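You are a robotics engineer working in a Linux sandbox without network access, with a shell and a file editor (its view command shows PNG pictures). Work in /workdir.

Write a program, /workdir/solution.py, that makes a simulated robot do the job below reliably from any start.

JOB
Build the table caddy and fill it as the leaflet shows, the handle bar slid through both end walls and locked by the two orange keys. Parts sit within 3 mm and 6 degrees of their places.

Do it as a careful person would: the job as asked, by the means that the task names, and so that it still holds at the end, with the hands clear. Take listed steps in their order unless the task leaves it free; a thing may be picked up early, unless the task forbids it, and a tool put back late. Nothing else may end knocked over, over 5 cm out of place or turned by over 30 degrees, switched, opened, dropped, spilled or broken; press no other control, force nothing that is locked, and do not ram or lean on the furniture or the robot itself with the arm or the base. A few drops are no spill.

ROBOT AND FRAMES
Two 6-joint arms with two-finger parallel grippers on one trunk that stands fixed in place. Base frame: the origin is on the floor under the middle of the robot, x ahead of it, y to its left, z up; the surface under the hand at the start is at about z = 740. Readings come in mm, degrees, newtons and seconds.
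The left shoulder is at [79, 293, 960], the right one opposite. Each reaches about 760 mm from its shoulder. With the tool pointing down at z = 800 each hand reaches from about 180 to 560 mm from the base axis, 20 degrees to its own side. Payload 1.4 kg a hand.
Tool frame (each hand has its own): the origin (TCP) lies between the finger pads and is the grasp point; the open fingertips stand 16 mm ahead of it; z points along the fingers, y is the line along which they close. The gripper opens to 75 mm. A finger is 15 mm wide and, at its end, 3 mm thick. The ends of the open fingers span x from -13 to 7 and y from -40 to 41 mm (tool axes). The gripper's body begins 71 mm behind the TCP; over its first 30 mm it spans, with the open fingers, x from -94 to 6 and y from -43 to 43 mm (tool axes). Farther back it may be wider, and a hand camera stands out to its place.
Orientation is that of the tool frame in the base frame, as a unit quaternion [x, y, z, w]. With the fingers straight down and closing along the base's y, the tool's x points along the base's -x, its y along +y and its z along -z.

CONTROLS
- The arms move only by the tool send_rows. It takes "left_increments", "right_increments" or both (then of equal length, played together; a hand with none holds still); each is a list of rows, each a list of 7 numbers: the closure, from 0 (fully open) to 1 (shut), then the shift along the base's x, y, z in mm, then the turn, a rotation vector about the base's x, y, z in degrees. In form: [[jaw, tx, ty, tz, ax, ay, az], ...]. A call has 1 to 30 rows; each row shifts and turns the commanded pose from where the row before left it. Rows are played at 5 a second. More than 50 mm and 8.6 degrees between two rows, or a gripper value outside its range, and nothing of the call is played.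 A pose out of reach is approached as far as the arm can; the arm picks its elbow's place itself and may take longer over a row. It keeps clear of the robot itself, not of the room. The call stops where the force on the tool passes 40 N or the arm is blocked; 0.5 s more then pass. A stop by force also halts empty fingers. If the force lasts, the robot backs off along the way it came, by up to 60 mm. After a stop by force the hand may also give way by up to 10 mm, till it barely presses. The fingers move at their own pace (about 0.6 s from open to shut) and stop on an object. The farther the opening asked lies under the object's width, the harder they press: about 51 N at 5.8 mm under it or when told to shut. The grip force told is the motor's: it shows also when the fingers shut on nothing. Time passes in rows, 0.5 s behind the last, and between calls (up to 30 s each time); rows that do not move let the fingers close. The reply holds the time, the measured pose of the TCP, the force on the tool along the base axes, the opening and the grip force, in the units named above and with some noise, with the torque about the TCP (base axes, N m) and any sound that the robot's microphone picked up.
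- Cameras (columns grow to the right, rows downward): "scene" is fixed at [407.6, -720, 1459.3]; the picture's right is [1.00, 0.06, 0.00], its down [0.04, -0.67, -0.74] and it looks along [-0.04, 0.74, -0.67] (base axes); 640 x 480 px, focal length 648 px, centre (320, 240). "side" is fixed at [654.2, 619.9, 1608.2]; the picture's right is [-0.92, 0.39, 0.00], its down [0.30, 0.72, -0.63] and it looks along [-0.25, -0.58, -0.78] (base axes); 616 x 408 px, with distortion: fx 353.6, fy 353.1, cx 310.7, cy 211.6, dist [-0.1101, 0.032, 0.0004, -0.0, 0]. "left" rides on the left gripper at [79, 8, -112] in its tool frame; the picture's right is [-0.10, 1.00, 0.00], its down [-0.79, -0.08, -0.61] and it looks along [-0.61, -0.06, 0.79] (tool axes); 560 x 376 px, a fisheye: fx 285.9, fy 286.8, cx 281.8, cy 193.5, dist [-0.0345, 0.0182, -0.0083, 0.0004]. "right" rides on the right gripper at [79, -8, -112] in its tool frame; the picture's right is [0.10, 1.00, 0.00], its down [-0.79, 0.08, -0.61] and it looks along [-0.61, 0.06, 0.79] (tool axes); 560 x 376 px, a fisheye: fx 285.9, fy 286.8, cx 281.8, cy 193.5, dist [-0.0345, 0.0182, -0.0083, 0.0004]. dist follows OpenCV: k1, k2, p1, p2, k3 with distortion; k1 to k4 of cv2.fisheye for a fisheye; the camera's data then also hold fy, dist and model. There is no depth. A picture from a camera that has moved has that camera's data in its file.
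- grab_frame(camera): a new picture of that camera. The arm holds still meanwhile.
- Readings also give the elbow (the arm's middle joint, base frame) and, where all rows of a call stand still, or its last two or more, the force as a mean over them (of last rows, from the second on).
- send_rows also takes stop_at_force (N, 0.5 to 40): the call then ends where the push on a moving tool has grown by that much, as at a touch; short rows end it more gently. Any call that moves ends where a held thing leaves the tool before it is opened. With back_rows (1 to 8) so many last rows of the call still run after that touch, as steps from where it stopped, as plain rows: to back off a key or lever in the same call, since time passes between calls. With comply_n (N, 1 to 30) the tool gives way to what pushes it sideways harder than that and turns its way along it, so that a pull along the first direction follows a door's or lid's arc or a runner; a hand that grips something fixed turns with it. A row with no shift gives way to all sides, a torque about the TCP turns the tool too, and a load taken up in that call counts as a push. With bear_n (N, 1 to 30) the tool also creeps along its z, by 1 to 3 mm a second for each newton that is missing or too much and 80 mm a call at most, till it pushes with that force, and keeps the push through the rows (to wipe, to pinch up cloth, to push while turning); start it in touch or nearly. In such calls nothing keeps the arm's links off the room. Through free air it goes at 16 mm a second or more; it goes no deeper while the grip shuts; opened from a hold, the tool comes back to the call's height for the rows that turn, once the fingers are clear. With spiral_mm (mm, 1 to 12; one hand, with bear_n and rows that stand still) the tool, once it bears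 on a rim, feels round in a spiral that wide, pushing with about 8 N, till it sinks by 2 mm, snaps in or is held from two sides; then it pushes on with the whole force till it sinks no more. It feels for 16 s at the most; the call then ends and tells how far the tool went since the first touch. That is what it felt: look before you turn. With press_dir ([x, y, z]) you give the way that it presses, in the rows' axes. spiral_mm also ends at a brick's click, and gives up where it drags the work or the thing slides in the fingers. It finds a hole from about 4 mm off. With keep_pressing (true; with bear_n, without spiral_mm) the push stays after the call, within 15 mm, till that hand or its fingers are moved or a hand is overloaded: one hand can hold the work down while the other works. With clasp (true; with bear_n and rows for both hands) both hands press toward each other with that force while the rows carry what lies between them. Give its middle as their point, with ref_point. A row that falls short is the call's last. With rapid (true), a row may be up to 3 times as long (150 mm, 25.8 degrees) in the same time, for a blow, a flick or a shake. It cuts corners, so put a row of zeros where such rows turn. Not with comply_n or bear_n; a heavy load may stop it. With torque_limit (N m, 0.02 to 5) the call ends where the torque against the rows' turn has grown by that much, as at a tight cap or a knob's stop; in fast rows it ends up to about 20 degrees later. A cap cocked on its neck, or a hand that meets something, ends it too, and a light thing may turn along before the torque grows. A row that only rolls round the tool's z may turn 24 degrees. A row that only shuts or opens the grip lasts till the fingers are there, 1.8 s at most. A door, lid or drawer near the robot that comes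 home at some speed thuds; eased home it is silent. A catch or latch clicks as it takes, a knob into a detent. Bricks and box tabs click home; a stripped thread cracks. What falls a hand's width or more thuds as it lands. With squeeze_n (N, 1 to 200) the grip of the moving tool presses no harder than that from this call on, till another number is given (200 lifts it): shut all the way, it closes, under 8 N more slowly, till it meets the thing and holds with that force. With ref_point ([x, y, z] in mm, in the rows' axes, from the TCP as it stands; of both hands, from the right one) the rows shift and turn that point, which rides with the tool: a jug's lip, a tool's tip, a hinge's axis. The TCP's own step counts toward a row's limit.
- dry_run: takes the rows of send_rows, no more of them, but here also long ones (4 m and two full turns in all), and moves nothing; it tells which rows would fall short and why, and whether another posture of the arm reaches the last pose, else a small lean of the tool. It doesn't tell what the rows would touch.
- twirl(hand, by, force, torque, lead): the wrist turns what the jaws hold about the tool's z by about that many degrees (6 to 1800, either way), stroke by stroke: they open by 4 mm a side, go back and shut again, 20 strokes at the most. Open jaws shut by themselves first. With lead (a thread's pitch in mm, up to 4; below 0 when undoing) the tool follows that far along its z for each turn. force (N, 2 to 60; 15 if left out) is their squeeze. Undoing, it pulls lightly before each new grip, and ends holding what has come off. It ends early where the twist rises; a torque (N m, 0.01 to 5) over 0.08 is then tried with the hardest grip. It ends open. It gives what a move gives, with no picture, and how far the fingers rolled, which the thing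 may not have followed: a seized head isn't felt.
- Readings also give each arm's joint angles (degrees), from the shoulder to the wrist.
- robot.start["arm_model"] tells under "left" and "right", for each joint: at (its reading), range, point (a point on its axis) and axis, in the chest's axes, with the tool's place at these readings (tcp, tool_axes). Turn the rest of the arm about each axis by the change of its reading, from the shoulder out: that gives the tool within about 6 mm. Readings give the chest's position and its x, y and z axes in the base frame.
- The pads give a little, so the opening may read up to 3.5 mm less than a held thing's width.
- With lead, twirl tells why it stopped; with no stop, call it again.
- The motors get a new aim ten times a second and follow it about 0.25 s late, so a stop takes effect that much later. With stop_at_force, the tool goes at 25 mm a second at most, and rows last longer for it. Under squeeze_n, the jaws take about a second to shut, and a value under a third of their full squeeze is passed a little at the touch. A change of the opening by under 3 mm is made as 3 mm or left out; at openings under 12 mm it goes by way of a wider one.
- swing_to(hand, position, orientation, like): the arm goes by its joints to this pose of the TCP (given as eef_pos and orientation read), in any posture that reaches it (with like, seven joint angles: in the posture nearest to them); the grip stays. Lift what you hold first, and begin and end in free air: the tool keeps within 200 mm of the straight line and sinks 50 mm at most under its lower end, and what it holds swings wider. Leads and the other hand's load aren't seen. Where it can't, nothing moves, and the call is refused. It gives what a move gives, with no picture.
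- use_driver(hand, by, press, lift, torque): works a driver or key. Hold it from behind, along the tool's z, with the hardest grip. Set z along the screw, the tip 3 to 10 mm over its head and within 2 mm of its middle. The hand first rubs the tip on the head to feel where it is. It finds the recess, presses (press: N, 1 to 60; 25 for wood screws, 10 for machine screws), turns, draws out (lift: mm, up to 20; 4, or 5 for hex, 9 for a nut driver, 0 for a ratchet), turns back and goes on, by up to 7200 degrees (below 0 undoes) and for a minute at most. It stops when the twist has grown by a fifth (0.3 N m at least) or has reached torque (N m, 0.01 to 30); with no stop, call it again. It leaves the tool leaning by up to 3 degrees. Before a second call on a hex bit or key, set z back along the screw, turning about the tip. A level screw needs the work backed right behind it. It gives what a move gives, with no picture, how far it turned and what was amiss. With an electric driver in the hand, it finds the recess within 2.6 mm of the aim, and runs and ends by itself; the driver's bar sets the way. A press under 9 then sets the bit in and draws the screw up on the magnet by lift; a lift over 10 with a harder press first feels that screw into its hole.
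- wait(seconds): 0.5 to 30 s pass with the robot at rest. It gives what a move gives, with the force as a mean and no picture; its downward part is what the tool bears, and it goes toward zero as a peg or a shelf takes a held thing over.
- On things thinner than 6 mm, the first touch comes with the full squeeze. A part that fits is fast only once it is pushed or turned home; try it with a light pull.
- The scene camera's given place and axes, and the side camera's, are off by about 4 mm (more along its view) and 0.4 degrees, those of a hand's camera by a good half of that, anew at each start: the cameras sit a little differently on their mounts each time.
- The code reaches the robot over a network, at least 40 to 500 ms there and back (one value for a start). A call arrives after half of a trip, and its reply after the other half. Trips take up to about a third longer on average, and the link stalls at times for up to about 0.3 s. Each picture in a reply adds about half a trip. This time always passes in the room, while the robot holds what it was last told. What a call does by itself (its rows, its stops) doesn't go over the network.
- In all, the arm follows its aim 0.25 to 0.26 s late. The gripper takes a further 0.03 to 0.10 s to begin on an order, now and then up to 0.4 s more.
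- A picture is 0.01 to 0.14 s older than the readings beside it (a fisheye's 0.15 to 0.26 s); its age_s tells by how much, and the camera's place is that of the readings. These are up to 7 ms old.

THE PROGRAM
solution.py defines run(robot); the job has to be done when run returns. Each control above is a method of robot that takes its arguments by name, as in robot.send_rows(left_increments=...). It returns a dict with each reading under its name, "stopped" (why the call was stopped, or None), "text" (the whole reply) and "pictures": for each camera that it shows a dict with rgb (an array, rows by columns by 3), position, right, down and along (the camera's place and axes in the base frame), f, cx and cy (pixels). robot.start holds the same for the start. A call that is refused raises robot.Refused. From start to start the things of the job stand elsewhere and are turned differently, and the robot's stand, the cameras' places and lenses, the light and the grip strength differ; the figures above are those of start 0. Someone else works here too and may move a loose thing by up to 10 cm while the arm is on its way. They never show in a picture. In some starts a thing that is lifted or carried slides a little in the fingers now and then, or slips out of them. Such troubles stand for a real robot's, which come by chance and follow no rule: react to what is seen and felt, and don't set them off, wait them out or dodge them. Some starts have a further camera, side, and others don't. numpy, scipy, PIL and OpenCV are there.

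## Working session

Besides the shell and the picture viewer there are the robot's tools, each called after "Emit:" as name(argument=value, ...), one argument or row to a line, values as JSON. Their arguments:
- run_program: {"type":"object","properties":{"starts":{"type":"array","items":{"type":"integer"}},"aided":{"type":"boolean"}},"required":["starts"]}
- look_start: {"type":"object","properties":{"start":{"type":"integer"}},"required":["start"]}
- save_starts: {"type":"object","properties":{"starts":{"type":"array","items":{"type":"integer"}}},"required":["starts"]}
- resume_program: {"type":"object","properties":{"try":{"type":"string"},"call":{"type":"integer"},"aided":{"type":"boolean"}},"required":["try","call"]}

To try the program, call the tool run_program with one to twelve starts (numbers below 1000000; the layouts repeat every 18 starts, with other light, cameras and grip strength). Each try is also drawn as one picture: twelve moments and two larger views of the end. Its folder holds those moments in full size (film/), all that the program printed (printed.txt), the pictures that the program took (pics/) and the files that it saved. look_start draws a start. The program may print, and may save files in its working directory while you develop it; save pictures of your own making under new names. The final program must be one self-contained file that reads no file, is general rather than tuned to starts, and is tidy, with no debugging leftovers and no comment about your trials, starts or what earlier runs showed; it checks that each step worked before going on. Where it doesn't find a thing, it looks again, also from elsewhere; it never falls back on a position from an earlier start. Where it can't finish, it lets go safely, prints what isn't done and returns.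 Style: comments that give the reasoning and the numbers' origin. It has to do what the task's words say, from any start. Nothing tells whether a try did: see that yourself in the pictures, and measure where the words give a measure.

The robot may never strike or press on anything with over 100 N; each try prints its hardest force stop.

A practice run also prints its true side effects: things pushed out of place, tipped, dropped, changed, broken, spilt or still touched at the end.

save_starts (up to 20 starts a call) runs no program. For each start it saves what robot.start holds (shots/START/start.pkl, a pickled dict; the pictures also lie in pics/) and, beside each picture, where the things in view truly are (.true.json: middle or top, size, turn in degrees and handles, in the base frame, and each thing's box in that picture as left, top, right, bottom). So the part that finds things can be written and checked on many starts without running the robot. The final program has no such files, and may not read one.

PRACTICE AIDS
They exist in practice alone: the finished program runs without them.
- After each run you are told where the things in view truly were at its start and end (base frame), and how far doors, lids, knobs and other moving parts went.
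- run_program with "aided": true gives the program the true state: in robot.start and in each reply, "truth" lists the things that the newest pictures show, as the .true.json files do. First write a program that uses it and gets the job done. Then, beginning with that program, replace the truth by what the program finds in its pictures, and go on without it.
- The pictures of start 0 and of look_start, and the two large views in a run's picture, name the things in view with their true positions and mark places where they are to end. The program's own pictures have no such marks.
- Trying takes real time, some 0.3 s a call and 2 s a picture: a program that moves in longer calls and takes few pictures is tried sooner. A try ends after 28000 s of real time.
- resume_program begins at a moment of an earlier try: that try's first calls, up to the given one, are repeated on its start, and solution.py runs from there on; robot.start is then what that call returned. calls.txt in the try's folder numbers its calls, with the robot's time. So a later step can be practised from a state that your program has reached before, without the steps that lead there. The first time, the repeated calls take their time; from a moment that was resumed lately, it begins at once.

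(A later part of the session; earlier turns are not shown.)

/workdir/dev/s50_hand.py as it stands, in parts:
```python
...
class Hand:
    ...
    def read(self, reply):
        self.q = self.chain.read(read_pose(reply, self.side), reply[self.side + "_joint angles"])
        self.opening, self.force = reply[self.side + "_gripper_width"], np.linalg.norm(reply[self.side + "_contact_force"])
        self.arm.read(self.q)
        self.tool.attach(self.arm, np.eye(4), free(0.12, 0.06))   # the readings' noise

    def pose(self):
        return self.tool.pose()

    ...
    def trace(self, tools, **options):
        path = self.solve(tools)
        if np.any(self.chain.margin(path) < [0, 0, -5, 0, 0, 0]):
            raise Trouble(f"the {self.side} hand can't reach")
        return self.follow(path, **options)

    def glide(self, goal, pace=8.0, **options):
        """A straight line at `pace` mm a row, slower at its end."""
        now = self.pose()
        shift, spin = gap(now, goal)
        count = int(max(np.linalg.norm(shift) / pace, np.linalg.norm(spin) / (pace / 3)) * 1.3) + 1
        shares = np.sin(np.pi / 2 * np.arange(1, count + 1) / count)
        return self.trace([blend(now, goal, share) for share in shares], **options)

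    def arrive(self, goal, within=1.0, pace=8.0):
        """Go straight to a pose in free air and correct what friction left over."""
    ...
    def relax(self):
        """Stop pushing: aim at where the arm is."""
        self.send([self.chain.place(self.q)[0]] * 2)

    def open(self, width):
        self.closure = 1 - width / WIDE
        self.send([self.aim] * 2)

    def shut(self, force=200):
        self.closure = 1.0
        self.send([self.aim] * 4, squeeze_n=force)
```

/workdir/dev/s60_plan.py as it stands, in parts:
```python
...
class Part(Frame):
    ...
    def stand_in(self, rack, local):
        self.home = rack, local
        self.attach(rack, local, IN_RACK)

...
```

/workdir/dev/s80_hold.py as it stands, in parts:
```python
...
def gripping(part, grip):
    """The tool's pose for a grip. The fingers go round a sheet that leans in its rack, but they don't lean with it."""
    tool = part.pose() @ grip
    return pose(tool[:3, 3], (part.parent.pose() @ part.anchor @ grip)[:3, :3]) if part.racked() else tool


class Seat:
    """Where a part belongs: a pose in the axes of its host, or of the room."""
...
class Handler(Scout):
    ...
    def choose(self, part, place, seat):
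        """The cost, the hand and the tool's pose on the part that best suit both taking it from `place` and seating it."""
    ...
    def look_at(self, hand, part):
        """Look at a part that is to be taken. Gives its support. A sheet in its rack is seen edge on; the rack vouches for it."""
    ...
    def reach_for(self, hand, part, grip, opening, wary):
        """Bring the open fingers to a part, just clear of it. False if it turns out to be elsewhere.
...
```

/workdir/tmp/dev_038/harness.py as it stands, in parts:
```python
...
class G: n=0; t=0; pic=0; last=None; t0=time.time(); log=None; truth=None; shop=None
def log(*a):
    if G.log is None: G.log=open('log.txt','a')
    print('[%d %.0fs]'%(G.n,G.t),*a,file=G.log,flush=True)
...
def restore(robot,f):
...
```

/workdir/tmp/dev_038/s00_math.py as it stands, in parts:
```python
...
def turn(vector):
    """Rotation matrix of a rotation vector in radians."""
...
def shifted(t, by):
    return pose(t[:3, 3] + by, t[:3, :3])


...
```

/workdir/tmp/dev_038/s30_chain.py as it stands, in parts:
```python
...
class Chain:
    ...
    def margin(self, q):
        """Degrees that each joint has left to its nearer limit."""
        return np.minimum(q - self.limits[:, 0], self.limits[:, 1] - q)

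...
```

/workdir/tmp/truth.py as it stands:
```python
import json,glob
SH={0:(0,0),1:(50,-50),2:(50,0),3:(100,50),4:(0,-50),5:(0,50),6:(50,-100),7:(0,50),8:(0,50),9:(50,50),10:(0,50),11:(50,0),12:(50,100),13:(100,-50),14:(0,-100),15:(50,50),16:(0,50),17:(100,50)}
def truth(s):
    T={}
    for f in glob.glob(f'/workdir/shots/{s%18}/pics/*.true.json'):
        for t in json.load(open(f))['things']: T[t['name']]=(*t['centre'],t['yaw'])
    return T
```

```bash
cd /workdir && for s in 20 21 22 23; do echo "== $s"; grep -v " look \|guess\|slots\|CHECKPOINT\|TRUE \|refit\|STOPPED" runs/039_start$s/log.txt | cut -c1-190; done
```

```text
== 20
[20 24s] key right [-2.76  0.   29.61] [ 0.28  0.   -0.96]
[30 53s]    shut 5.1
[31 56s] DROP key row 7 of 23
[32 58s] TROUBLE the key slipped out of the fingers
[56 94s] TRUTH orange key [ 405 -235  743] y111.0 t90; orange key [ 457 -295  770] y-90.0 t0;
[56 94s] FOUND key belief [ 407.7 -237.2  743. ] tilt 90 | truth [405.0, -235.0, 743.0] yaw 111.0 tilt 90
[56 94s] key right [  0.  -15.    6.5] [0. 1. 0.]
[65 118s] pinch (array([0.19, 2.26, 0.09]), array([ 0.2 ,  0.05, -0.17]))
[66 120s]    shut 45.8
[69 124s] lay down key [ 310. -116.  743.]
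[77 145s] key left [  0.   -15.68  -8.31] [-0.    0.98 -0.17]
[88 166s] pinch (array([0.18, 1.95, 0.69]), array([0.35, 0.13, 0.05]))
[89 167s]    shut 5.8
[92 171s] hand over left [-12.29  12.29  83.52  74.46  29.6  -77.84] [ 4.07 -0.   29.14] [-0.41  0.   -0.91]
[106 194s]    shut 5.1 F [1.5, -0.9, -1.1]
[115 214s] SALVAGED belief [385.2 -24.3 925.7] tilt 0 | truth [382.0, -22.0, 926.0] yaw -135.0 tilt 0
[115 214s] DROP key row 5 of 11
[116 217s] heard thud
[116 217s] TROUBLE the key slipped out of the fingers
[140 253s] TRUTH orange key [ 421 -131  743] y-66.0 t90; orange key [ 457 -295  770] y-90.0 t0;
[140 253s] FOUND key belief [ 423.4 -132.3  743. ] tilt 90 | truth [421.0, -131.0, 743.0] yaw -66.0 tilt 90
[140 253s] key right [-2.76  0.   29.61] [ 0.28  0.   -0.96]
[149 276s]    shut 5.1
[150 279s] DROP key row 5 of 25
[151 281s] TROUBLE the key slipped out of the fingers
[175 316s] TRUTH orange key [ 421 -131  743] y-66.0 t90; orange key [ 436 -209  752] y-75.0 t67;
[175 316s] FOUND key belief [ 438.1 -211.7  751.4] tilt 67 | truth [436.0, -209.0, 752.0] yaw -75.0 tilt 67
[175 316s] key right [  0. -15. -11.] [0. 1. 0.]
[185 341s] pinch (array([-0.27,  0.59, -1.94]), array([-0.45, -0.07,  0.11]))
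[186 342s]    shut 5.8
[189 346s] hand over right [ 36.1    2.02 101.93  15.88 -25.21 -66.62] [-1.39  0.   29.9 ] [ 0.14  0.   -0.99]
[205 373s]    shut 5.1 F [0.1, 0.8, -0.1]
[214 394s]    SLID [-0.63 -0.02 -0.64  0.08 -1.57  0.12]
[214 394s] SALVAGED belief [296.1  65.7 927.1] tilt 2 | truth [293.0, 68.0, 927.0] yaw -135.0 tilt 2
[214 394s] DROP key row 11 of 23
[215 398s] heard thud
[215 398s] TROUBLE the key slipped out of the fingers
[239 435s] TRUTH orange key [ 421 -131  743] y-66.0 t90; orange key [427 101 743] y-178.0 t90;
[239 435s] FOUND key belief [429.2  98.7 743. ] tilt 90 | truth [427.0, 101.0, 743.0] yaw -178.0 tilt 90
[239 435s] handle bar right [72.31  0.   15.68] [ 0.17 -0.   -0.98]
[250 460s] pinch (array([ 0.18,  0.85, -2.47]), array([ 0.23,  0.14, -0.17]))
[251 462s]    shut 15.1
[254 466s] TROUBLE no good place to lay the handle bar
[256 472s] GAVE UP no good place to lay the handle bar
[259 478s] salt shaker left [-2.98 -0.8  81.96] [ 0.3   0.08 -0.95]
[267 492s]    shut 34.8
[268 494s] DROP salt shaker row 10 of 23
[269 497s] TROUBLE the salt shaker slipped out of the fingers
[271 500s] heard crash
[293 534s] TRUTH handle bar [ 376 -128  758] y-90.0 t0; salt shaker [ -8112    514 -60001] y-69.0 t91;
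[293 534s] FOUND salt shaker belief [627.  104.6 797.1] tilt 139 | truth [-8112.0, 514.0, -60001.0] yaw -69.0 tilt 91
[293 534s] salt shaker right [-5.3  5.3 28. ] [ 0.71 -0.71 -0.  ]
[301 564s]    shut 0.0
[301 564s] GAVE UP missed the salt shaker
[304 570s] real 538 s
== 21
[20 29s] handle bar right [-75.24   0.    10.11] [-0.28  0.   -0.96]
[29 59s]    shut 15.0
[30 62s] DROP handle bar row 16 of 23
[31 66s] heard thud
[31 66s] TROUBLE the handle bar slipped out of the fingers
[55 106s] TRUTH handle bar [417 -55 746] y-178.0 t180;
[55 106s] FOUND handle bar belief [410.2 -59.7 743. ] tilt 0 | truth [417.0, -55.0, 746.0] yaw -178.0 tilt 180
[55 106s] handle bar right [-80.    0.   13.5] [ 0.  0. -1.]
[66 136s]    shut 15.0
[73 153s]    SLID [ 0.09 -0.08 -1.61  0.24 -0.3   0.25]
[73 153s] SALVAGED belief [452.3 -94.1 876.5] tilt 0 | truth [460.0, -89.0, 877.0] yaw -45.0 tilt 180
[73 153s] DROP handle bar row 14 of 25
[74 159s] TROUBLE the handle bar slipped out of the fingers
[98 199s] TRUTH handle bar [ 456 -144  744] y-112.0 t180;
[98 199s] FOUND handle bar belief [ 450.  -148.4  743. ] tilt 0 | truth [456.0, -144.0, 744.0] yaw -112.0 tilt 180
[98 199s] key right [ 2.76 -0.   29.61] [-0.28  0.   -0.96]
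[108 226s]    shut 4.9
[109 229s] DROP key row 9 of 15
[110 232s] heard thud
[110 232s] TROUBLE the key slipped out of the fingers
[134 271s] TRUTH orange key [ 463 -245  770] y-90.0 t0; orange key [ 507 -245  770] y-90.0 t0;
[134 271s] FOUND key belief [484.8 -23.2 743. ] tilt 90 | truth [463.0, -245.0, 770.0] yaw -90.0 tilt 0
[134 271s] key left [  0.   -15.55  -3.25] [-0.    0.87 -0.5 ]
[147 304s] pinch (array([ 0.35,  2.06, -0.25]), array([-0.03,  0.1 ,  0.17]))
[148 306s]    shut 5.6
[151 310s] lay down key [338. 178. 743.]
[159 332s] key left [  0. -15. -11.] [0. 1. 0.]
[171 354s] pinch (array([-0.28,  2.24, -0.67]), array([-0.02,  0.13, -0.1 ]))
[172 356s]    shut 5.9
[175 360s] hand over left [-30.65   5.56  91.45  45.12  17.89  45.34] [ 2.76 -0.   29.61] [-0.28  0.   -0.96]
[188 387s]    shut 4.9 F [0.1, 0.4, -0.8]
[197 408s] SALVAGED belief [383.2 -23.6 925.6] tilt 1 | truth [463.0, -245.0, 770.0] yaw -90.0 tilt 0
[197 408s] DROP key row 2 of 10
[198 410s] heard thud
[198 410s] TROUBLE the key slipped out of the fingers
[222 453s] TRUTH orange key [ 463 -245  770] y-90.0 t0; orange key [ 507 -245  770] y-90.0 t0;
[222 453s] FOUND key belief [392.5 -46.1 761.5] tilt 2 | truth [463.0, -245.0, 770.0] yaw -90.0 tilt 0
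[222 453s] key right [ 2.76 -0.   29.61] [-0.28  0.   -0.96]
[233 480s]    shut 5.2
[234 482s] DROP key row 10 of 17
[235 486s] TROUBLE the key slipped out of the fingers
[259 528s] TRUTH orange key [ 463 -245  770] y-90.0 t0; orange key [ 507 -245  770] y-90.0 t0;
[259 528s] FOUND key belief [372.1  -9.3 743. ] tilt 90 | truth [463.0, -245.0, 770.0] yaw -90.0 tilt 0
[259 528s] key right [  0.   -15.68  -8.31] [-0.    0.98 -0.17]
[270 557s] pinch (array([-0.24,  2.13, -0.46]), array([0.28, 0.03, 0.15]))
[271 558s]    shut 5.6
[274 563s] hand over right [ 12.66   6.39  82.9   61.57 -32.5   71.04] [ 1.39  0.   29.9 ] [-0.14  0.   -0.99]
[290 592s]    shut 4.9 F [0.2, 0.7, 0.5]
[299 613s] SALVAGED belief [295.8  64.8 927.6] tilt 0 | truth [463.0, -245.0, 770.0] yaw -90.0 tilt 0
[299 613s] DROP key row 19 of 23
[300 619s] heard thud
[300 619s] TROUBLE the key slipped out of the fingers
[324 662s] TRUTH orange key [ 463 -245  770] y-90.0 t0; orange key [ 507 -245  770] y-90.0 t0;
[324 662s] FOUND key belief [366.1 342.8 743. ] tilt 90 | truth [463.0, -245.0, 770.0] yaw -90.0 tilt 0
[324 662s] sauce bottle left [-5.68 -1.52 90.04] [ 0.57  0.15 -0.81]
[332 687s]    shut 29.0
[333 689s] DROP sauce bottle row 8 of 20
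[334 692s] heard thud
[334 692s] TROUBLE the sauce bottle slipped out of the fingers
[358 733s] TRUTH sauce bottle [627 473 791] y-154.0 t0;
[358 733s] FOUND sauce bottle belief [740.9 325.5 761.6] tilt 90 | truth [627.0, 473.0, 791.0] yaw -154.0 tilt 0
[358 733s] GAVE UP no way to pick up the sauce bottle as it lies
[360 747s] real 645 s
== 22
[20 24s] key right [-2.76  0.   29.61] [ 0.28  0.   -0.96]
[29 50s]    shut 5.1
[30 53s] DROP key row 10 of 26
[31 56s] heard thud
[31 56s] TROUBLE the key slipped out of the fingers
[55 91s] TRUTH orange key [ 363 -345  770] y-90.0 t0; orange key [ 381 -223  743] y35.0 t90;
[55 91s] FOUND key belief [ 374.6 -220.5  743. ] tilt 90 | truth [381.0, -223.0, 743.0] yaw 35.0 tilt 90
[55 91s] key right [  0. -15. -11.] [0. 1. 0.]
[64 117s] pinch (array([ 0.06,  2.64, -0.35]), array([-0.01,  0.03, -0.22]))
[65 118s]    shut 5.8
[68 122s] hand over right [ 12.35   2.18  94.54  53.89 -41.12  70.43] [ 1.39  0.   29.9 ] [-0.14  0.   -0.99]
[83 149s]    shut 5.1 F [0.6, -1.0, -0.3]
[92 170s] SALVAGED belief [295.   65.  925.9] tilt 1 | truth [303.0, 63.0, 926.0] yaw 45.0 tilt 1
[92 170s] DROP key row 7 of 25
[93 173s] heard thud
[93 173s] TROUBLE the key slipped out of the fingers
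[117 210s] TRUTH orange key [ 363 -345  770] y-90.0 t0; orange key [335 178 743] y-11.0 t90;
[117 210s] FOUND key belief [326.  179.4 743. ] tilt 90 | truth [335.0, 178.0, 743.0] yaw -11.0 tilt 90
[117 210s] handle bar right [-75.24   0.    10.11] [-0.28  0.   -0.96]
[125 233s]    shut 15.3
[126 235s] DROP handle bar row 5 of 26
[127 238s] TROUBLE the handle bar slipped out of the fingers
[151 272s] TRUTH handle bar [ 310 -179  754] y-110.0 t7;
[151 272s] FOUND handle bar belief [ 303.2 -176.4  753.1] tilt 7 | truth [310.0, -179.0, 754.0] yaw -110.0 tilt 7
[151 272s] handle bar right [-75.24   0.    10.11] [-0.28  0.   -0.96]
[159 293s]    shut 15.3
[166 308s] SALVAGED belief [449.6 -92.5 876.4] tilt 0 | truth [457.0, -95.0, 877.0] yaw 135.0 tilt 2
[166 308s] DROP handle bar row 8 of 14
[167 311s] TROUBLE the handle bar slipped out of the fingers
[191 346s] TRUTH handle bar [ 369 -136  775] y161.0 t23;
[191 346s] FOUND handle bar belief [ 362.3 -133.9  774.5] tilt 22 | truth [369.0, -136.0, 775.0] yaw 161.0 tilt 23
[191 346s] key right [-2.76  0.   29.61] [ 0.28  0.   -0.96]
[199 368s]    shut 5.1
[200 370s] DROP key row 12 of 26
[201 374s] TROUBLE the key slipped out of the fingers
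[225 407s] TRUTH orange key [ 370 -161  743] y60.0 t90; orange key [335 178 743] y-11.0 t90;
[225 407s] FOUND key belief [ 362.4 -158.1  743. ] tilt 90 | truth [370.0, -161.0, 743.0] yaw 60.0 tilt 90
[225 407s] GAVE UP no way to pick up the key as it lies
[227 420s] side wall left [-1.39  0.   30.9 ] [ 0.14  0.   -0.99]
[235 434s]    shut 5.4
[236 436s] DROP side wall row 14 of 17
[237 440s] TROUBLE the side wall slipped out of the fingers
[261 475s] TRUTH side wall [331 -10 780] y-52.0 t0; side wall [515 200 778] y-90.0 t0;
[261 475s] FOUND side wall belief [322.5  -8.2 779.9] tilt 1 | truth [331.0, -10.0, 780.0] yaw -52.0 tilt 0
[261 475s] side wall right [ 0.  0. 31.] [ 0.  0. -1.]
[269 500s]    shut 5.4
[278 514s] SALVAGED belief [300.7 -20.4 833. ] tilt 0 | truth [309.0, -22.0, 833.0] yaw -45.0 tilt 0
[279 530s] DROP side wall row 19 of 26
[280 542s] TROUBLE the side wall slipped out of the fingers
[304 576s] TRUTH side wall [ 293 -109  757] y-141.0 t101; side wall [515 200 778] y-90.0 t0;
[304 576s] FOUND side wall belief [ 285.5 -106.5  756. ] tilt 100 | truth [293.0, -109.0, 757.0] yaw -141.0 tilt 101
[304 576s] real 569 s
== 23
[20 24s] key right [ 2.76 -0.   29.61] [-0.28  0.   -0.96]
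[28 51s]    shut 4.9
[29 53s] DROP key row 8 of 14
[30 56s] TROUBLE the key slipped out of the fingers
[54 91s] TRUTH orange key [381 -74 743] y52.0 t90; orange key [ 407 -245  770] y-90.0 t0;
[54 91s] FOUND key belief [380.5 -78.  743. ] tilt 90 | truth [381.0, -74.0, 743.0] yaw 52.0 tilt 90
[54 91s] key left [  0.   -14.75  -1.04] [-0.    0.77 -0.64]
[65 121s] pinch (array([0.77, 2.27, 1.01]), array([ 0.54, -0.13, -0.1 ]))
[66 122s]    shut 5.8
[69 126s] lay down key [254. 108. 743.]
[77 150s] key left [ -0.   -15.68 -13.69] [0.   0.98 0.17]
[89 166s] pinch (array([0.57, 2.48, 0.15]), array([-0.07, -0.06, -0.03]))
[90 167s]    shut 5.8
[93 171s] hand over left [-24.27  34.07  65.52  58.42  54.46 -82.71] [ 1.39 -0.   29.9 ] [-0.14  0.   -0.99]
[108 197s]    shut 5.1 F [-0.7, 0.7, -0.8]
[117 216s] SALVAGED belief [384.5 -25.7 927. ] tilt 0 | truth [385.0, -22.0, 927.0] yaw -135.0 tilt 0
[117 216s] DROP key row 5 of 10
[118 219s] heard thud
[118 219s] TROUBLE the key slipped out of the fingers
[142 256s] TRUTH orange key [ 383 -131  743] y165.0 t90; orange key [ 407 -245  770] y-90.0 t0;
[142 256s] FOUND key belief [ 383.  -135.4  743. ] tilt 90 | truth [383.0, -131.0, 743.0] yaw 165.0 tilt 90
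[142 256s] handle bar right [-80.24   0.    10.11] [-0.28  0.   -0.96]
[154 282s]    shut 15.0
[155 285s] DROP handle bar row 6 of 26
[156 288s] TROUBLE the handle bar slipped out of the fingers
[180 323s] TRUTH handle bar [262 -50 743] y-126.0 t180;
[180 323s] FOUND handle bar belief [262.1 -53.5 743. ] tilt 0 | truth [262.0, -50.0, 743.0] yaw -126.0 tilt 180
[180 323s] handle bar right [-75.93   0.    12.64] [-0.41  0.   -0.91]
[204 366s] TRUTH 
[204 366s] FOUND handle bar belief [262.3 -53.8 742.8] tilt 0 | truth [262.0, -50.0, 743.0] yaw -126.0 tilt 180
[204 366s] handle bar right [-75.93   0.    12.64] [-0.41  0.   -0.91]
[217 384s]    shut 15.0
[224 400s]    SLID [-2.4  -0.1  -2.14 -0.18 10.25  0.32]
[224 400s] SALVAGED belief [451.6 -87.4 894.1] tilt 10 | truth [452.0, -85.0, 894.0] yaw 135.0 tilt 170
[224 400s] DROP handle bar row 2 of 13
[225 402s] TROUBLE the handle bar slipped out of the fingers
[249 440s] TRUTH handle bar [ 361 -132  743] y68.0 t180;
[249 440s] FOUND handle bar belief [ 361.5 -134.8  743. ] tilt 0 | truth [361.0, -132.0, 743.0] yaw 68.0 tilt 180
[249 440s] key right [ 2.76 -0.   29.61] [-0.28  0.   -0.96]
[260 467s]    shut 5.1
[261 469s] DROP key row 11 of 19
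[262 473s] heard thud
[262 473s] TROUBLE the key slipped out of the fingers
[286 510s] TRUTH orange key [ 393 -133  743] y-169.0 t90; orange key [362 -65 743] y-34.0 t90;
[286 510s] FOUND key belief [362.1 -69.1 743. ] tilt 90 | truth [362.0, -65.0, 743.0] yaw -34.0 tilt 90
[286 510s] GAVE UP no way to pick up the key as it lies
[288 523s] mustard bottle left [-1.18 -4.39 90.86] [ 0.12  0.44 -0.89]
[297 538s]    shut 29.4
[298 540s] DROP mustard bottle row 16 of 22
[299 544s] TROUBLE the mustard bottle slipped out of the fingers
[323 580s] TRUTH mustard bottle [339 270 761] y66.0 t90;
[323 580s] FOUND mustard bottle belief [339.7 266.3 760.7] tilt 90 | truth [339.0, 270.0, 761.0] yaw 66.0 tilt 90
[323 580s] mustard bottle left [-8.18  0.   30.69] [ 0.98 -0.   -0.17]
[329 604s]    shut 41.0
[332 608s] hand over left [-18.84  15.03 100.03  27.42  47.06 -81.88] [ 5.09  2.94 90.04] [-0.51 -0.29 -0.81]
[347 638s]    shut 29.1 F [-0.7, 0.3, 0.2]
[356 659s] SALVAGED belief [514.1  56.8 862.3] tilt 0 | truth [514.0, 61.0, 863.0] yaw 68.0 tilt 0
[357 670s] DROP mustard bottle row 5 of 18
[358 674s] TROUBLE the mustard bottle slipped out of the fingers
[382 709s] TRUTH mustard bottle [479  69 773] y8.0 t90;
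[382 709s] FOUND mustard bottle belief [478.8  64.4 772.9] tilt 90 | truth [479.0, 69.0, 773.0] yaw 8.0 tilt 90
[382 709s] real 669 s
```

```bash
cd /workdir && cat > solution.py <<'E'
import sys; sys.path.insert(0,'/workdir/dev')
from harness import *
@main
def run(robot):
    w=restore(robot,'/workdir/runs/038_start31/ck/552.pk'); del w.todo[0]
    for p in w.things:
        if isinstance(p,Part): p.webs=[]
    part,local=w.todo[0]; seat=Seat(w.base,local); part.stand_in(*part.home)
    cost,hand,grip=w.choose(part,part.pose(),seat.pose())
    w.reach_for(hand,part,grip,part.opening+5,True)
    def tr():
        robot.grab_frame(camera='scene')
        T=[t for t in G.truth if 'end wall' in t['name'] and t['centre'][0]>580]
        return [(t['centre'],t.get('tilt')) for t in T]
    hand.arrive(gripping(part,grip)@pose((0,0,-part.standoff)),2.0)
    hand.glide(gripping(part,grip),stop_at_force=20); w.look_at(hand,part)
    upright=part.parent.pose()@part.anchor
    for force,ag in ((10,0),(10,4),(10,7),(10,10),(10,13),(10,16),(10,20),(4,7),(4,10),(4,13),(20,10),(20,13),(20,16),(10,7),(10,10),(10,13)):
        hand.arrive(upright@grip)
        against=ag*np.sign(grip[1,2])*upright[:3,1]
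        hand.shut(force)
        log('case',force,ag,'light',hand.opening,gap(upright@grip,hand.pose())[0],G.last['right_contact_force'],tr())
        hand.trace([shifted(upright@grip,against+h*Z) for h in (0,0,3,6,9)],pressed=True)
        log('          lifted',hand.opening,gap(upright@grip,hand.pose())[0],G.last['right_contact_force'],tr())
        hand.relax(); hand.open(part.opening+5)
        log('          let go',tr())
E
```

```text
(no output)
```

Emit:
resume_program(
  try="038_start31",
  call=552,
  aided=true,
)

```text
start 31: the program ran to its end; ended at 1091 s after 159 calls; force stops 0; side effects: none; picture: runs/040_start31/film.png
truly, at the start (base frame, mm): caddy base middle [450.0, 30.0, 746.0], turned 6.0 degrees; side wall middle [525.0, 200.0, 778.0], turned -90.0 degrees; side wall middle [615.0, 200.0, 778.0], turned -90.0 degrees; tabbed divider middle [570.0, 200.0, 778.0], turned -90.0 degrees; cross divider middle [525.0, -205.0, 770.0], turned -90.0 degrees; end wall middle [570.0, -205.0, 815.0], turned -90.0 degrees; end wall middle [615.0, -205.0, 815.0], turned -90.0 degrees; handle bar middle [425.0, -180.0, 758.0], turned -90.0 degrees; orange key middle [463.0, -345.0, 770.0], turned -90.0 degrees; orange key middle [507.0, -345.0, 770.0], turned -90.0 degrees; salt shaker middle [571.0, -22.0, 780.0], turned -178.0 degrees; pepper shaker middle [435.0, 237.0, 780.0], turned -85.0 degrees; sauce bottle middle [354.0, 351.0, 791.0], turned 100.0 degrees; mustard bottle middle [512.0, 343.0, 791.0], turned -125.0 degrees; red letter v middle [465.0, -590.0, 783.0], turned -90.0 degrees; red letter s middle [465.0, -650.0, 783.0], turned -90.0 degrees
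truly, at the end (base frame, mm): caddy base middle [394.0, 20.0, 746.0], turned 75.0 degrees; side wall middle [448.0, 6.0, 772.0], turned -105.0 degrees; side wall middle [340.0, 35.0, 772.0], turned -105.0 degrees; tabbed divider middle [394.0, 20.0, 772.0], turned -105.0 degrees; cross divider middle [394.0, 20.0, 776.0], turned 165.0 degrees; end wall middle [379.0, -34.0, 821.0], turned 165.0 degrees; end wall middle [601.0, -207.0, 761.0], turned -92.0 degrees; handle bar middle [425.0, -180.0, 758.0], turned -90.0 degrees; orange key middle [463.0, -345.0, 770.0], turned -90.0 degrees; orange key middle [507.0, -345.0, 770.0], turned -90.0 degrees; salt shaker middle [374.0, 55.0, 792.0], turned -179.0 degrees; pepper shaker middle [359.0, 2.0, 792.0], turned -142.0 degrees; sauce bottle middle [428.0, 39.0, 803.0], turned 130.0 degrees; mustard bottle middle [413.0, -14.0, 803.0], turned 175.0 degrees; leaflet middle [819.0, -46.0, 873.0], turned -96.0 degrees; red letter o middle [585.0, -590.0, 783.0], turned -90.0 degrees
```

```bash
cd /workdir && cut -c1-200 runs/040_start31/log.txt
```

```text
[552 0s] end wall right [  5.22  -1.74 121.35] [-0.52  0.17 -0.84]
[557 907s]   look r rightr:96 keyblo:100 base:100 tabbed:84 sidewa:85 endwal:92 handle:86 key:91 endwal:90 
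[563 915s]   look r rightr:96 keyblo:100 base:100 sidewa:97 endwal:90 handle:96 key:100 endwal:95 
[568 922s] case 10 0 light 9.0 [-3.05  1.26 -0.2 ] [1.7, -1.4, -0.2] [([612.0, -205.0, 815.0], 3)]
[570 924s]           lifted 8.5 [-4.48 -0.91  4.27] [-1.0, 1.0, -3.5] [([611.0, -205.0, 818.0], 4)]
[573 927s]           let go [([616.0, -205.0, 815.0], 1)]
[577 933s] case 10 4 light 8.0 [-4.97  2.01 -0.26] [-6.7, 0.9, 0.0] [([611.0, -205.0, 815.0], 4)]
[579 935s]           lifted 7.8 [-3.83  1.9   5.14] [-3.0, 1.3, -4.3] [([611.0, -204.0, 818.0], 4)]
[582 938s]           let go [([616.0, -205.0, 815.0], 1)]
[587 945s] case 10 7 light 8.2 [-5.54  2.44  4.04] [2.9, -2.3, 5.1] [([611.0, -205.0, 815.0], 4)]
[589 947s]           lifted 8.2 [0.16 1.43 8.96] [-7.3, 2.5, -2.2] [([613.0, -204.0, 819.0], 2)]
[592 950s]           let go [([611.0, -204.0, 815.0], 3)]
[595 954s] case 10 10 light 7.2 [-5.95  1.1   3.52] [-2.2, -1.4, 0.5] [([611.0, -203.0, 815.0], 4)]
[597 956s]           lifted 6.5 [-3.98  1.36  5.62] [-7.6, 0.8, -4.2] [([611.0, -202.0, 816.0], 4)]
[600 959s]           let go [([615.0, -204.0, 815.0], 0)]
[603 964s] case 10 13 light 8.5 [-3.87  0.25  2.99] [0.3, -0.3, 0.5] [([611.0, -204.0, 818.0], 3)]
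[605 966s]           lifted 6.5 [-1.66  1.76  1.95] [-3.0, 1.3, -1.3] [([611.0, -203.0, 816.0], 3)]
[608 968s]           let go [([619.0, -204.0, 815.0], 4)]
[612 974s] case 10 16 light 8.5 [-4.02  0.15  0.07] [1.0, 0.2, 0.4] [([612.0, -203.0, 815.0], 3)]
[614 976s]           lifted 9.0 [5.43 1.71 7.36] [-8.0, 1.0, -1.3] [([615.0, -203.0, 823.0], 1)]
[617 979s]           let go [([614.0, -206.0, 815.0], 1)]
[620 984s] case 10 20 light 9.0 [-3.51 -0.63 -0.36] [-1.1, -0.1, -0.4] [([612.0, -206.0, 815.0], 3)]
[622 986s]           lifted 7.0 [18.97  2.33 21.29] [-3.4, -4.1, 7.9] [([611.0, -205.0, 815.0], 3)]
[625 988s]           let go [([625.0, -207.0, 807.0], 15)]
[630 996s] case 4 7 light 0.0 [-1.17 -0.72 -2.49] [3.5, -0.3, -0.2] [([601.0, -207.0, 761.0], 90)]
[632 998s]           lifted 0.0 [ 7.34  1.3  14.16] [-3.9, 0.9, 0.0] [([601.0, -207.0, 761.0], 90)]
[635 1001s]           let go [([601.0, -207.0, 761.0], 90)]
[640 1008s] case 4 10 light 0.0 [-4.48 -0.54 -6.78] [-1.9, 0.2, -0.8] [([601.0, -207.0, 761.0], 90)]
[642 1010s]           lifted 0.0 [9.57 0.03 8.97] [-4.7, 0.0, -1.0] [([601.0, -207.0, 761.0], 90)]
[645 1012s]           let go [([601.0, -207.0, 761.0], 90)]
[650 1020s] case 4 13 light 0.0 [0.66 0.34 1.34] [-5.5, 0.6, 0.7] [([601.0, -207.0, 761.0], 90)]
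[652 1022s]           lifted 0.0 [11.84 -0.08  9.72] [-6.1, 0.9, -0.2] [([601.0, -207.0, 761.0], 90)]
[655 1024s]           let go [([601.0, -207.0, 761.0], 90)]
[659 1030s] case 20 10 light 0.0 [0.75 0.25 0.47] [-0.2, -0.5, -0.9] [([601.0, -207.0, 761.0], 90)]
[661 1032s]           lifted 0.0 [10.42  0.81 11.34] [-6.3, 0.6, 0.1] [([601.0, -207.0, 761.0], 90)]
[664 1035s]           let go [([601.0, -207.0, 761.0], 90)]
[669 1042s] case 20 13 light 0.0 [-0.04  0.05  0.1 ] [-4.3, -0.3, -0.4] [([601.0, -207.0, 761.0], 90)]
[671 1044s]           lifted 0.0 [13.08 -0.56  7.84] [1.0, 0.1, 1.0] [([601.0, -207.0, 761.0], 90)]
[674 1046s]           let go [([601.0, -207.0, 761.0], 90)]
[679 1053s] case 20 16 light 0.0 [-0.99 -0.84 -1.81] [-2.8, 0.4, -0.5] [([601.0, -207.0, 761.0], 90)]
[681 1055s]           lifted 0.0 [16.53 -0.17  7.72] [-3.7, 0.5, 0.0] [([601.0, -207.0, 761.0], 90)]
[684 1058s]           let go [([601.0, -207.0, 761.0], 90)]
[688 1064s] case 10 7 light 0.0 [0.77 0.24 0.06] [-1.8, 0.3, -1.7] [([601.0, -207.0, 761.0], 90)]
[690 1066s]           lifted 0.0 [ 6.94  0.03 13.44] [-3.9, 1.6, 0.4] [([601.0, -207.0, 761.0], 90)]
[693 1069s]           let go [([601.0, -207.0, 761.0], 90)]
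[696 1074s] case 10 10 light 0.0 [-0.54  0.83  0.49] [5.5, -0.4, -0.5] [([601.0, -207.0, 761.0], 90)]
[698 1076s]           lifted 0.0 [10.66 -1.63 10.98] [-4.7, 1.9, 0.5] [([601.0, -207.0, 761.0], 90)]
[701 1078s]           let go [([601.0, -207.0, 761.0], 90)]
[706 1086s] case 10 13 light 0.0 [ 1.57 -0.35  0.5 ] [1.5, -0.4, -0.2] [([601.0, -207.0, 761.0], 90)]
[708 1088s]           lifted 0.0 [11.24  0.53  5.87] [-2.4, 0.1, -1.1] [([601.0, -207.0, 761.0], 90)]
[711 1090s]           let go [([601.0, -207.0, 761.0], 90)]
[711 1090s] real 744 s
```

```bash
cd /workdir && python - <<'E'
s=open('solution.py').read()
a=s.index('    for force,ag in')
s=s[:a]+'''    log('q',hand.q,hand.chain.margin(hand.q))
    for force,ag in ((10,8),(200,8),(10,11),(200,11),(10,14),(200,14),(10,11),(200,11),(10,14),(200,14),(200,17),(10,17),(200,20)):
        hand.arrive(upright@grip)
        tool=upright@grip; outward=np.sign(grip[1,2])*upright[:3,1]
        pushing=pose(tool[:3,3]+ag*outward,turn(np.cross(tool[:3,2],outward)*ag/200)@tool[:3,:3])
        hand.shut(force)
        log('case',force,ag,'light',hand.opening,*gap(upright@grip,hand.pose()),G.last['right_contact_force'],G.last['right_finger_force'],tr())
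        hand.trace([shifted(pushing,h*Z) for h in (0,0,2,4,7)],pressed=True)
        log('          lifted',hand.opening,*gap(upright@grip,hand.pose()),G.last['right_contact_force'],G.last['right_finger_force'],tr())
        hand.trace([shifted(pushing,h*Z) for h in (3,0)],pressed=True)
        hand.relax(); hand.open(part.opening+5)
        log('          let go',tr())
'''
open('solution.py','w').write(s)
E
```

```text
(no output)
```

Emit:
resume_program(
  try="038_start31",
  call=552,
  aided=true,
)

```text
start 31: the program ran to its end; ended at 1059 s after 144 calls; force stops 0; side effects: none; picture: runs/041_start31/film.png
truly, at the start (base frame, mm): caddy base middle [450.0, 30.0, 746.0], turned 6.0 degrees; side wall middle [525.0, 200.0, 778.0], turned -90.0 degrees; side wall middle [615.0, 200.0, 778.0], turned -90.0 degrees; tabbed divider middle [570.0, 200.0, 778.0], turned -90.0 degrees; cross divider middle [525.0, -205.0, 770.0], turned -90.0 degrees; end wall middle [570.0, -205.0, 815.0], turned -90.0 degrees; end wall middle [615.0, -205.0, 815.0], turned -90.0 degrees; handle bar middle [425.0, -180.0, 758.0], turned -90.0 degrees; orange key middle [463.0, -345.0, 770.0], turned -90.0 degrees; orange key middle [507.0, -345.0, 770.0], turned -90.0 degrees; salt shaker middle [571.0, -22.0, 780.0], turned -178.0 degrees; pepper shaker middle [435.0, 237.0, 780.0], turned -85.0 degrees; sauce bottle middle [354.0, 351.0, 791.0], turned 100.0 degrees; mustard bottle middle [512.0, 343.0, 791.0], turned -125.0 degrees; red letter v middle [465.0, -590.0, 783.0], turned -90.0 degrees; red letter s middle [465.0, -650.0, 783.0], turned -90.0 degrees
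truly, at the end (base frame, mm): caddy base middle [394.0, 20.0, 746.0], turned 75.0 degrees; side wall middle [448.0, 6.0, 772.0], turned -105.0 degrees; side wall middle [340.0, 35.0, 772.0], turned -105.0 degrees; tabbed divider middle [394.0, 20.0, 772.0], turned -105.0 degrees; cross divider middle [394.0, 20.0, 776.0], turned 165.0 degrees; end wall middle [379.0, -34.0, 821.0], turned 165.0 degrees; end wall middle [614.0, -204.0, 815.0], turned -90.0 degrees; handle bar middle [425.0, -180.0, 758.0], turned -90.0 degrees; orange key middle [463.0, -345.0, 770.0], turned -90.0 degrees; orange key middle [507.0, -345.0, 770.0], turned -90.0 degrees; salt shaker middle [374.0, 55.0, 792.0], turned -179.0 degrees; pepper shaker middle [359.0, 2.0, 792.0], turned -142.0 degrees; sauce bottle middle [428.0, 39.0, 803.0], turned 130.0 degrees; mustard bottle middle [413.0, -14.0, 803.0], turned 175.0 degrees; leaflet middle [819.0, -46.0, 873.0], turned -96.0 degrees; red letter o middle [585.0, -590.0, 783.0], turned -90.0 degrees
```

```bash
cd /workdir && cut -c1-200 runs/041_start31/log.txt
```

```text
[552 0s] end wall right [  5.22  -1.74 121.35] [-0.52  0.17 -0.84]
[557 907s]   look r rightr:93 keyblo:100 base:100 tabbed:92 sidewa:94 endwal:86 handle:89 key:91 endwal:87 
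[562 914s]   look r rightr:94 keyblo:100 base:100 sidewa:100 endwal:87 handle:98 key:97 endwal:93 
[562 914s] q [ -4.76  63.02  32.08  73.48 -34.81  90.65] [143.24  55.    26.08  28.27  53.2   27.34]
[565 919s] case 10 8 light 8.8 [-3.06  0.29 -0.57] [-0.41  0.81  0.25] [1.6, -1.6, 0.7] 9.6 [([612.0, -204.0, 816.0], 3)]
[567 921s]           lifted 9.0 [-2.18  0.91  3.5 ] [-0.2   0.45 -0.01] [-5.2, -0.4, -2.7] 10.5 [([612.0, -203.0, 819.0], 3)]
[571 924s]           let go [([613.0, -204.0, 815.0], 1)]
[576 930s] case 200 8 light 7.2 [-5.1   0.69 -5.03] [-0.16  0.32  1.55] [-0.2, -0.3, 1.1] 57.1 [([611.0, -204.0, 815.0], 4)]
[578 932s]           lifted 7.5 [-4.8   1.27 -2.71] [-0.52  0.02  1.16] [2.2, -1.5, -4.7] 57.1 [([611.0, -204.0, 815.0], 4)]
[582 936s]           let go [([615.0, -204.0, 815.0], 1)]
[587 943s] case 10 11 light 8.8 [-2.74  1.74  2.73] [0.8  0.73 0.58] [3.7, -2.0, 3.1] 12.1 [([612.0, -203.0, 815.0], 2)]
[589 945s]           lifted 8.0 [-4.67  3.14  4.11] [-0.17  0.21  0.75] [-2.8, -2.2, -0.5] 28.1 [([611.0, -203.0, 816.0], 4)]
[593 948s]           let go [([611.0, -204.0, 815.0], 4)]
[598 954s] case 200 11 light 7.0 [-5.97  0.13  2.32] [-0.28  0.42  1.79] [2.0, -2.7, 5.2] 56.7 [([611.0, -203.0, 815.0], 4)]
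[600 956s]           lifted 7.5 [-5.51  1.21  3.04] [-0.19 -0.21  1.21] [3.5, -3.1, 2.2] 57.6 [([611.0, -204.0, 815.0], 4)]
[604 960s]           let go [([616.0, -204.0, 815.0], 0)]
[609 966s] case 10 14 light 8.5 [-3.15  0.34  4.85] [0.04 0.15 0.87] [-2.1, -1.1, 3.2] 10.7 [([612.0, -203.0, 815.0], 2)]
[611 969s]           lifted 10.2 [1.42 1.46 5.22] [ 0.98 -0.56 -1.35] [-2.7, -2.5, 1.7] 13.1 [([615.0, -203.0, 815.0], 0)]
[615 973s]           let go [([615.0, -204.0, 815.0], 0)]
[620 978s] case 200 14 light 7.0 [-6.05  0.46  1.87] [0.14 0.46 1.58] [0.1, -2.4, 4.2] 57.1 [([611.0, -203.0, 815.0], 4)]
[622 980s]           lifted 7.5 [-5.79  1.52  3.11] [-0.06 -0.07  0.82] [-6.4, -3.1, -2.9] 57.0 [([611.0, -203.0, 815.0], 4)]
[626 984s]           let go [([611.0, -203.0, 815.0], 4)]
[631 991s] case 10 11 light 9.0 [-2.65  0.11 -2.51] [-0.02  0.95  0.13] [3.1, -2.7, 4.3] 9.3 [([613.0, -203.0, 815.0], 2)]
[633 993s]           lifted 9.5 [-1.13 -0.28  2.89] [-0.83  0.29 -0.89] [-3.3, -0.2, -1.3] 12.3 [([613.0, -202.0, 819.0], 2)]
[637 997s]           let go [([611.0, -204.0, 815.0], 4)]
[640 1000s] case 200 11 light 7.2 [-6.22  0.64 -0.54] [-0.21  0.36  1.41] [0.0, 0.0, 2.8] 56.7 [([611.0, -203.0, 815.0], 4)]
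[642 1002s]           lifted 7.5 [-5.23  0.88  1.09] [-0.61  0.12  1.06] [-5.3, -1.3, -5.2] 57.0 [([611.0, -203.0, 815.0], 4)]
[646 1006s]           let go [([616.0, -204.0, 815.0], 1)]
[649 1010s] case 10 14 light 8.5 [-4.01 -0.15 -4.08] [0.04 1.15 0.18] [-4.6, -0.3, 0.2] 8.2 [([611.0, -203.0, 815.0], 3)]
[651 1013s]           lifted 9.8 [0.17 0.7  2.87] [-0.93  0.21 -1.  ] [-8.1, 0.8, -2.1] 11.0 [([613.0, -202.0, 821.0], 2)]
[655 1017s]           let go [([615.0, -204.0, 815.0], 0)]
[658 1020s] case 200 14 light 7.0 [-6.14  1.15  0.17] [0.14 0.53 1.66] [-0.3, -0.3, 2.6] 56.4 [([611.0, -203.0, 815.0], 4)]
[660 1022s]           lifted 7.5 [-5.27  2.62  1.97] [ 0.22 -0.26  0.97] [1.1, -3.6, 1.5] 57.3 [([611.0, -203.0, 815.0], 4)]
[664 1026s]           let go [([611.0, -204.0, 815.0], 4)]
[669 1031s] case 200 17 light 7.0 [-6.07  0.66 -0.21] [0.14 0.61 1.52] [-2.7, -1.4, 2.2] 57.2 [([611.0, -203.0, 815.0], 4)]
[671 1033s]           lifted 7.8 [-5.37  1.55  1.62] [ 0.24 -0.47  0.63] [-4.3, -3.6, -1.2] 56.5 [([611.0, -203.0, 815.0], 4)]
[675 1037s]           let go [([616.0, -204.0, 815.0], 1)]
[680 1043s] case 10 17 light 8.2 [-4.6   0.08  3.98] [0.31 0.28 1.01] [2.5, -3.3, 5.5] 13.2 [([612.0, -203.0, 815.0], 3)]
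[682 1045s]           lifted 8.5 [-2.58  1.57  4.86] [-0.12 -0.   -0.45] [-9.7, -1.1, 0.8] 33.8 [([612.0, -203.0, 816.0], 3)]
[686 1049s]           let go [([611.0, -204.0, 815.0], 4)]
[690 1053s] case 200 20 light 7.0 [-5.4   0.53 -0.45] [-0.29  0.36  1.55] [2.6, -1.3, -0.6] 56.7 [([611.0, -203.0, 815.0], 4)]
[692 1055s]           lifted 7.8 [-4.93  1.66 -0.34] [-0.51 -0.32  0.51] [-7.3, -2.0, -4.3] 57.3 [([611.0, -203.0, 815.0], 4)]
[696 1059s]           let go [([616.0, -204.0, 815.0], 1)]
[696 1059s] real 162 s
```

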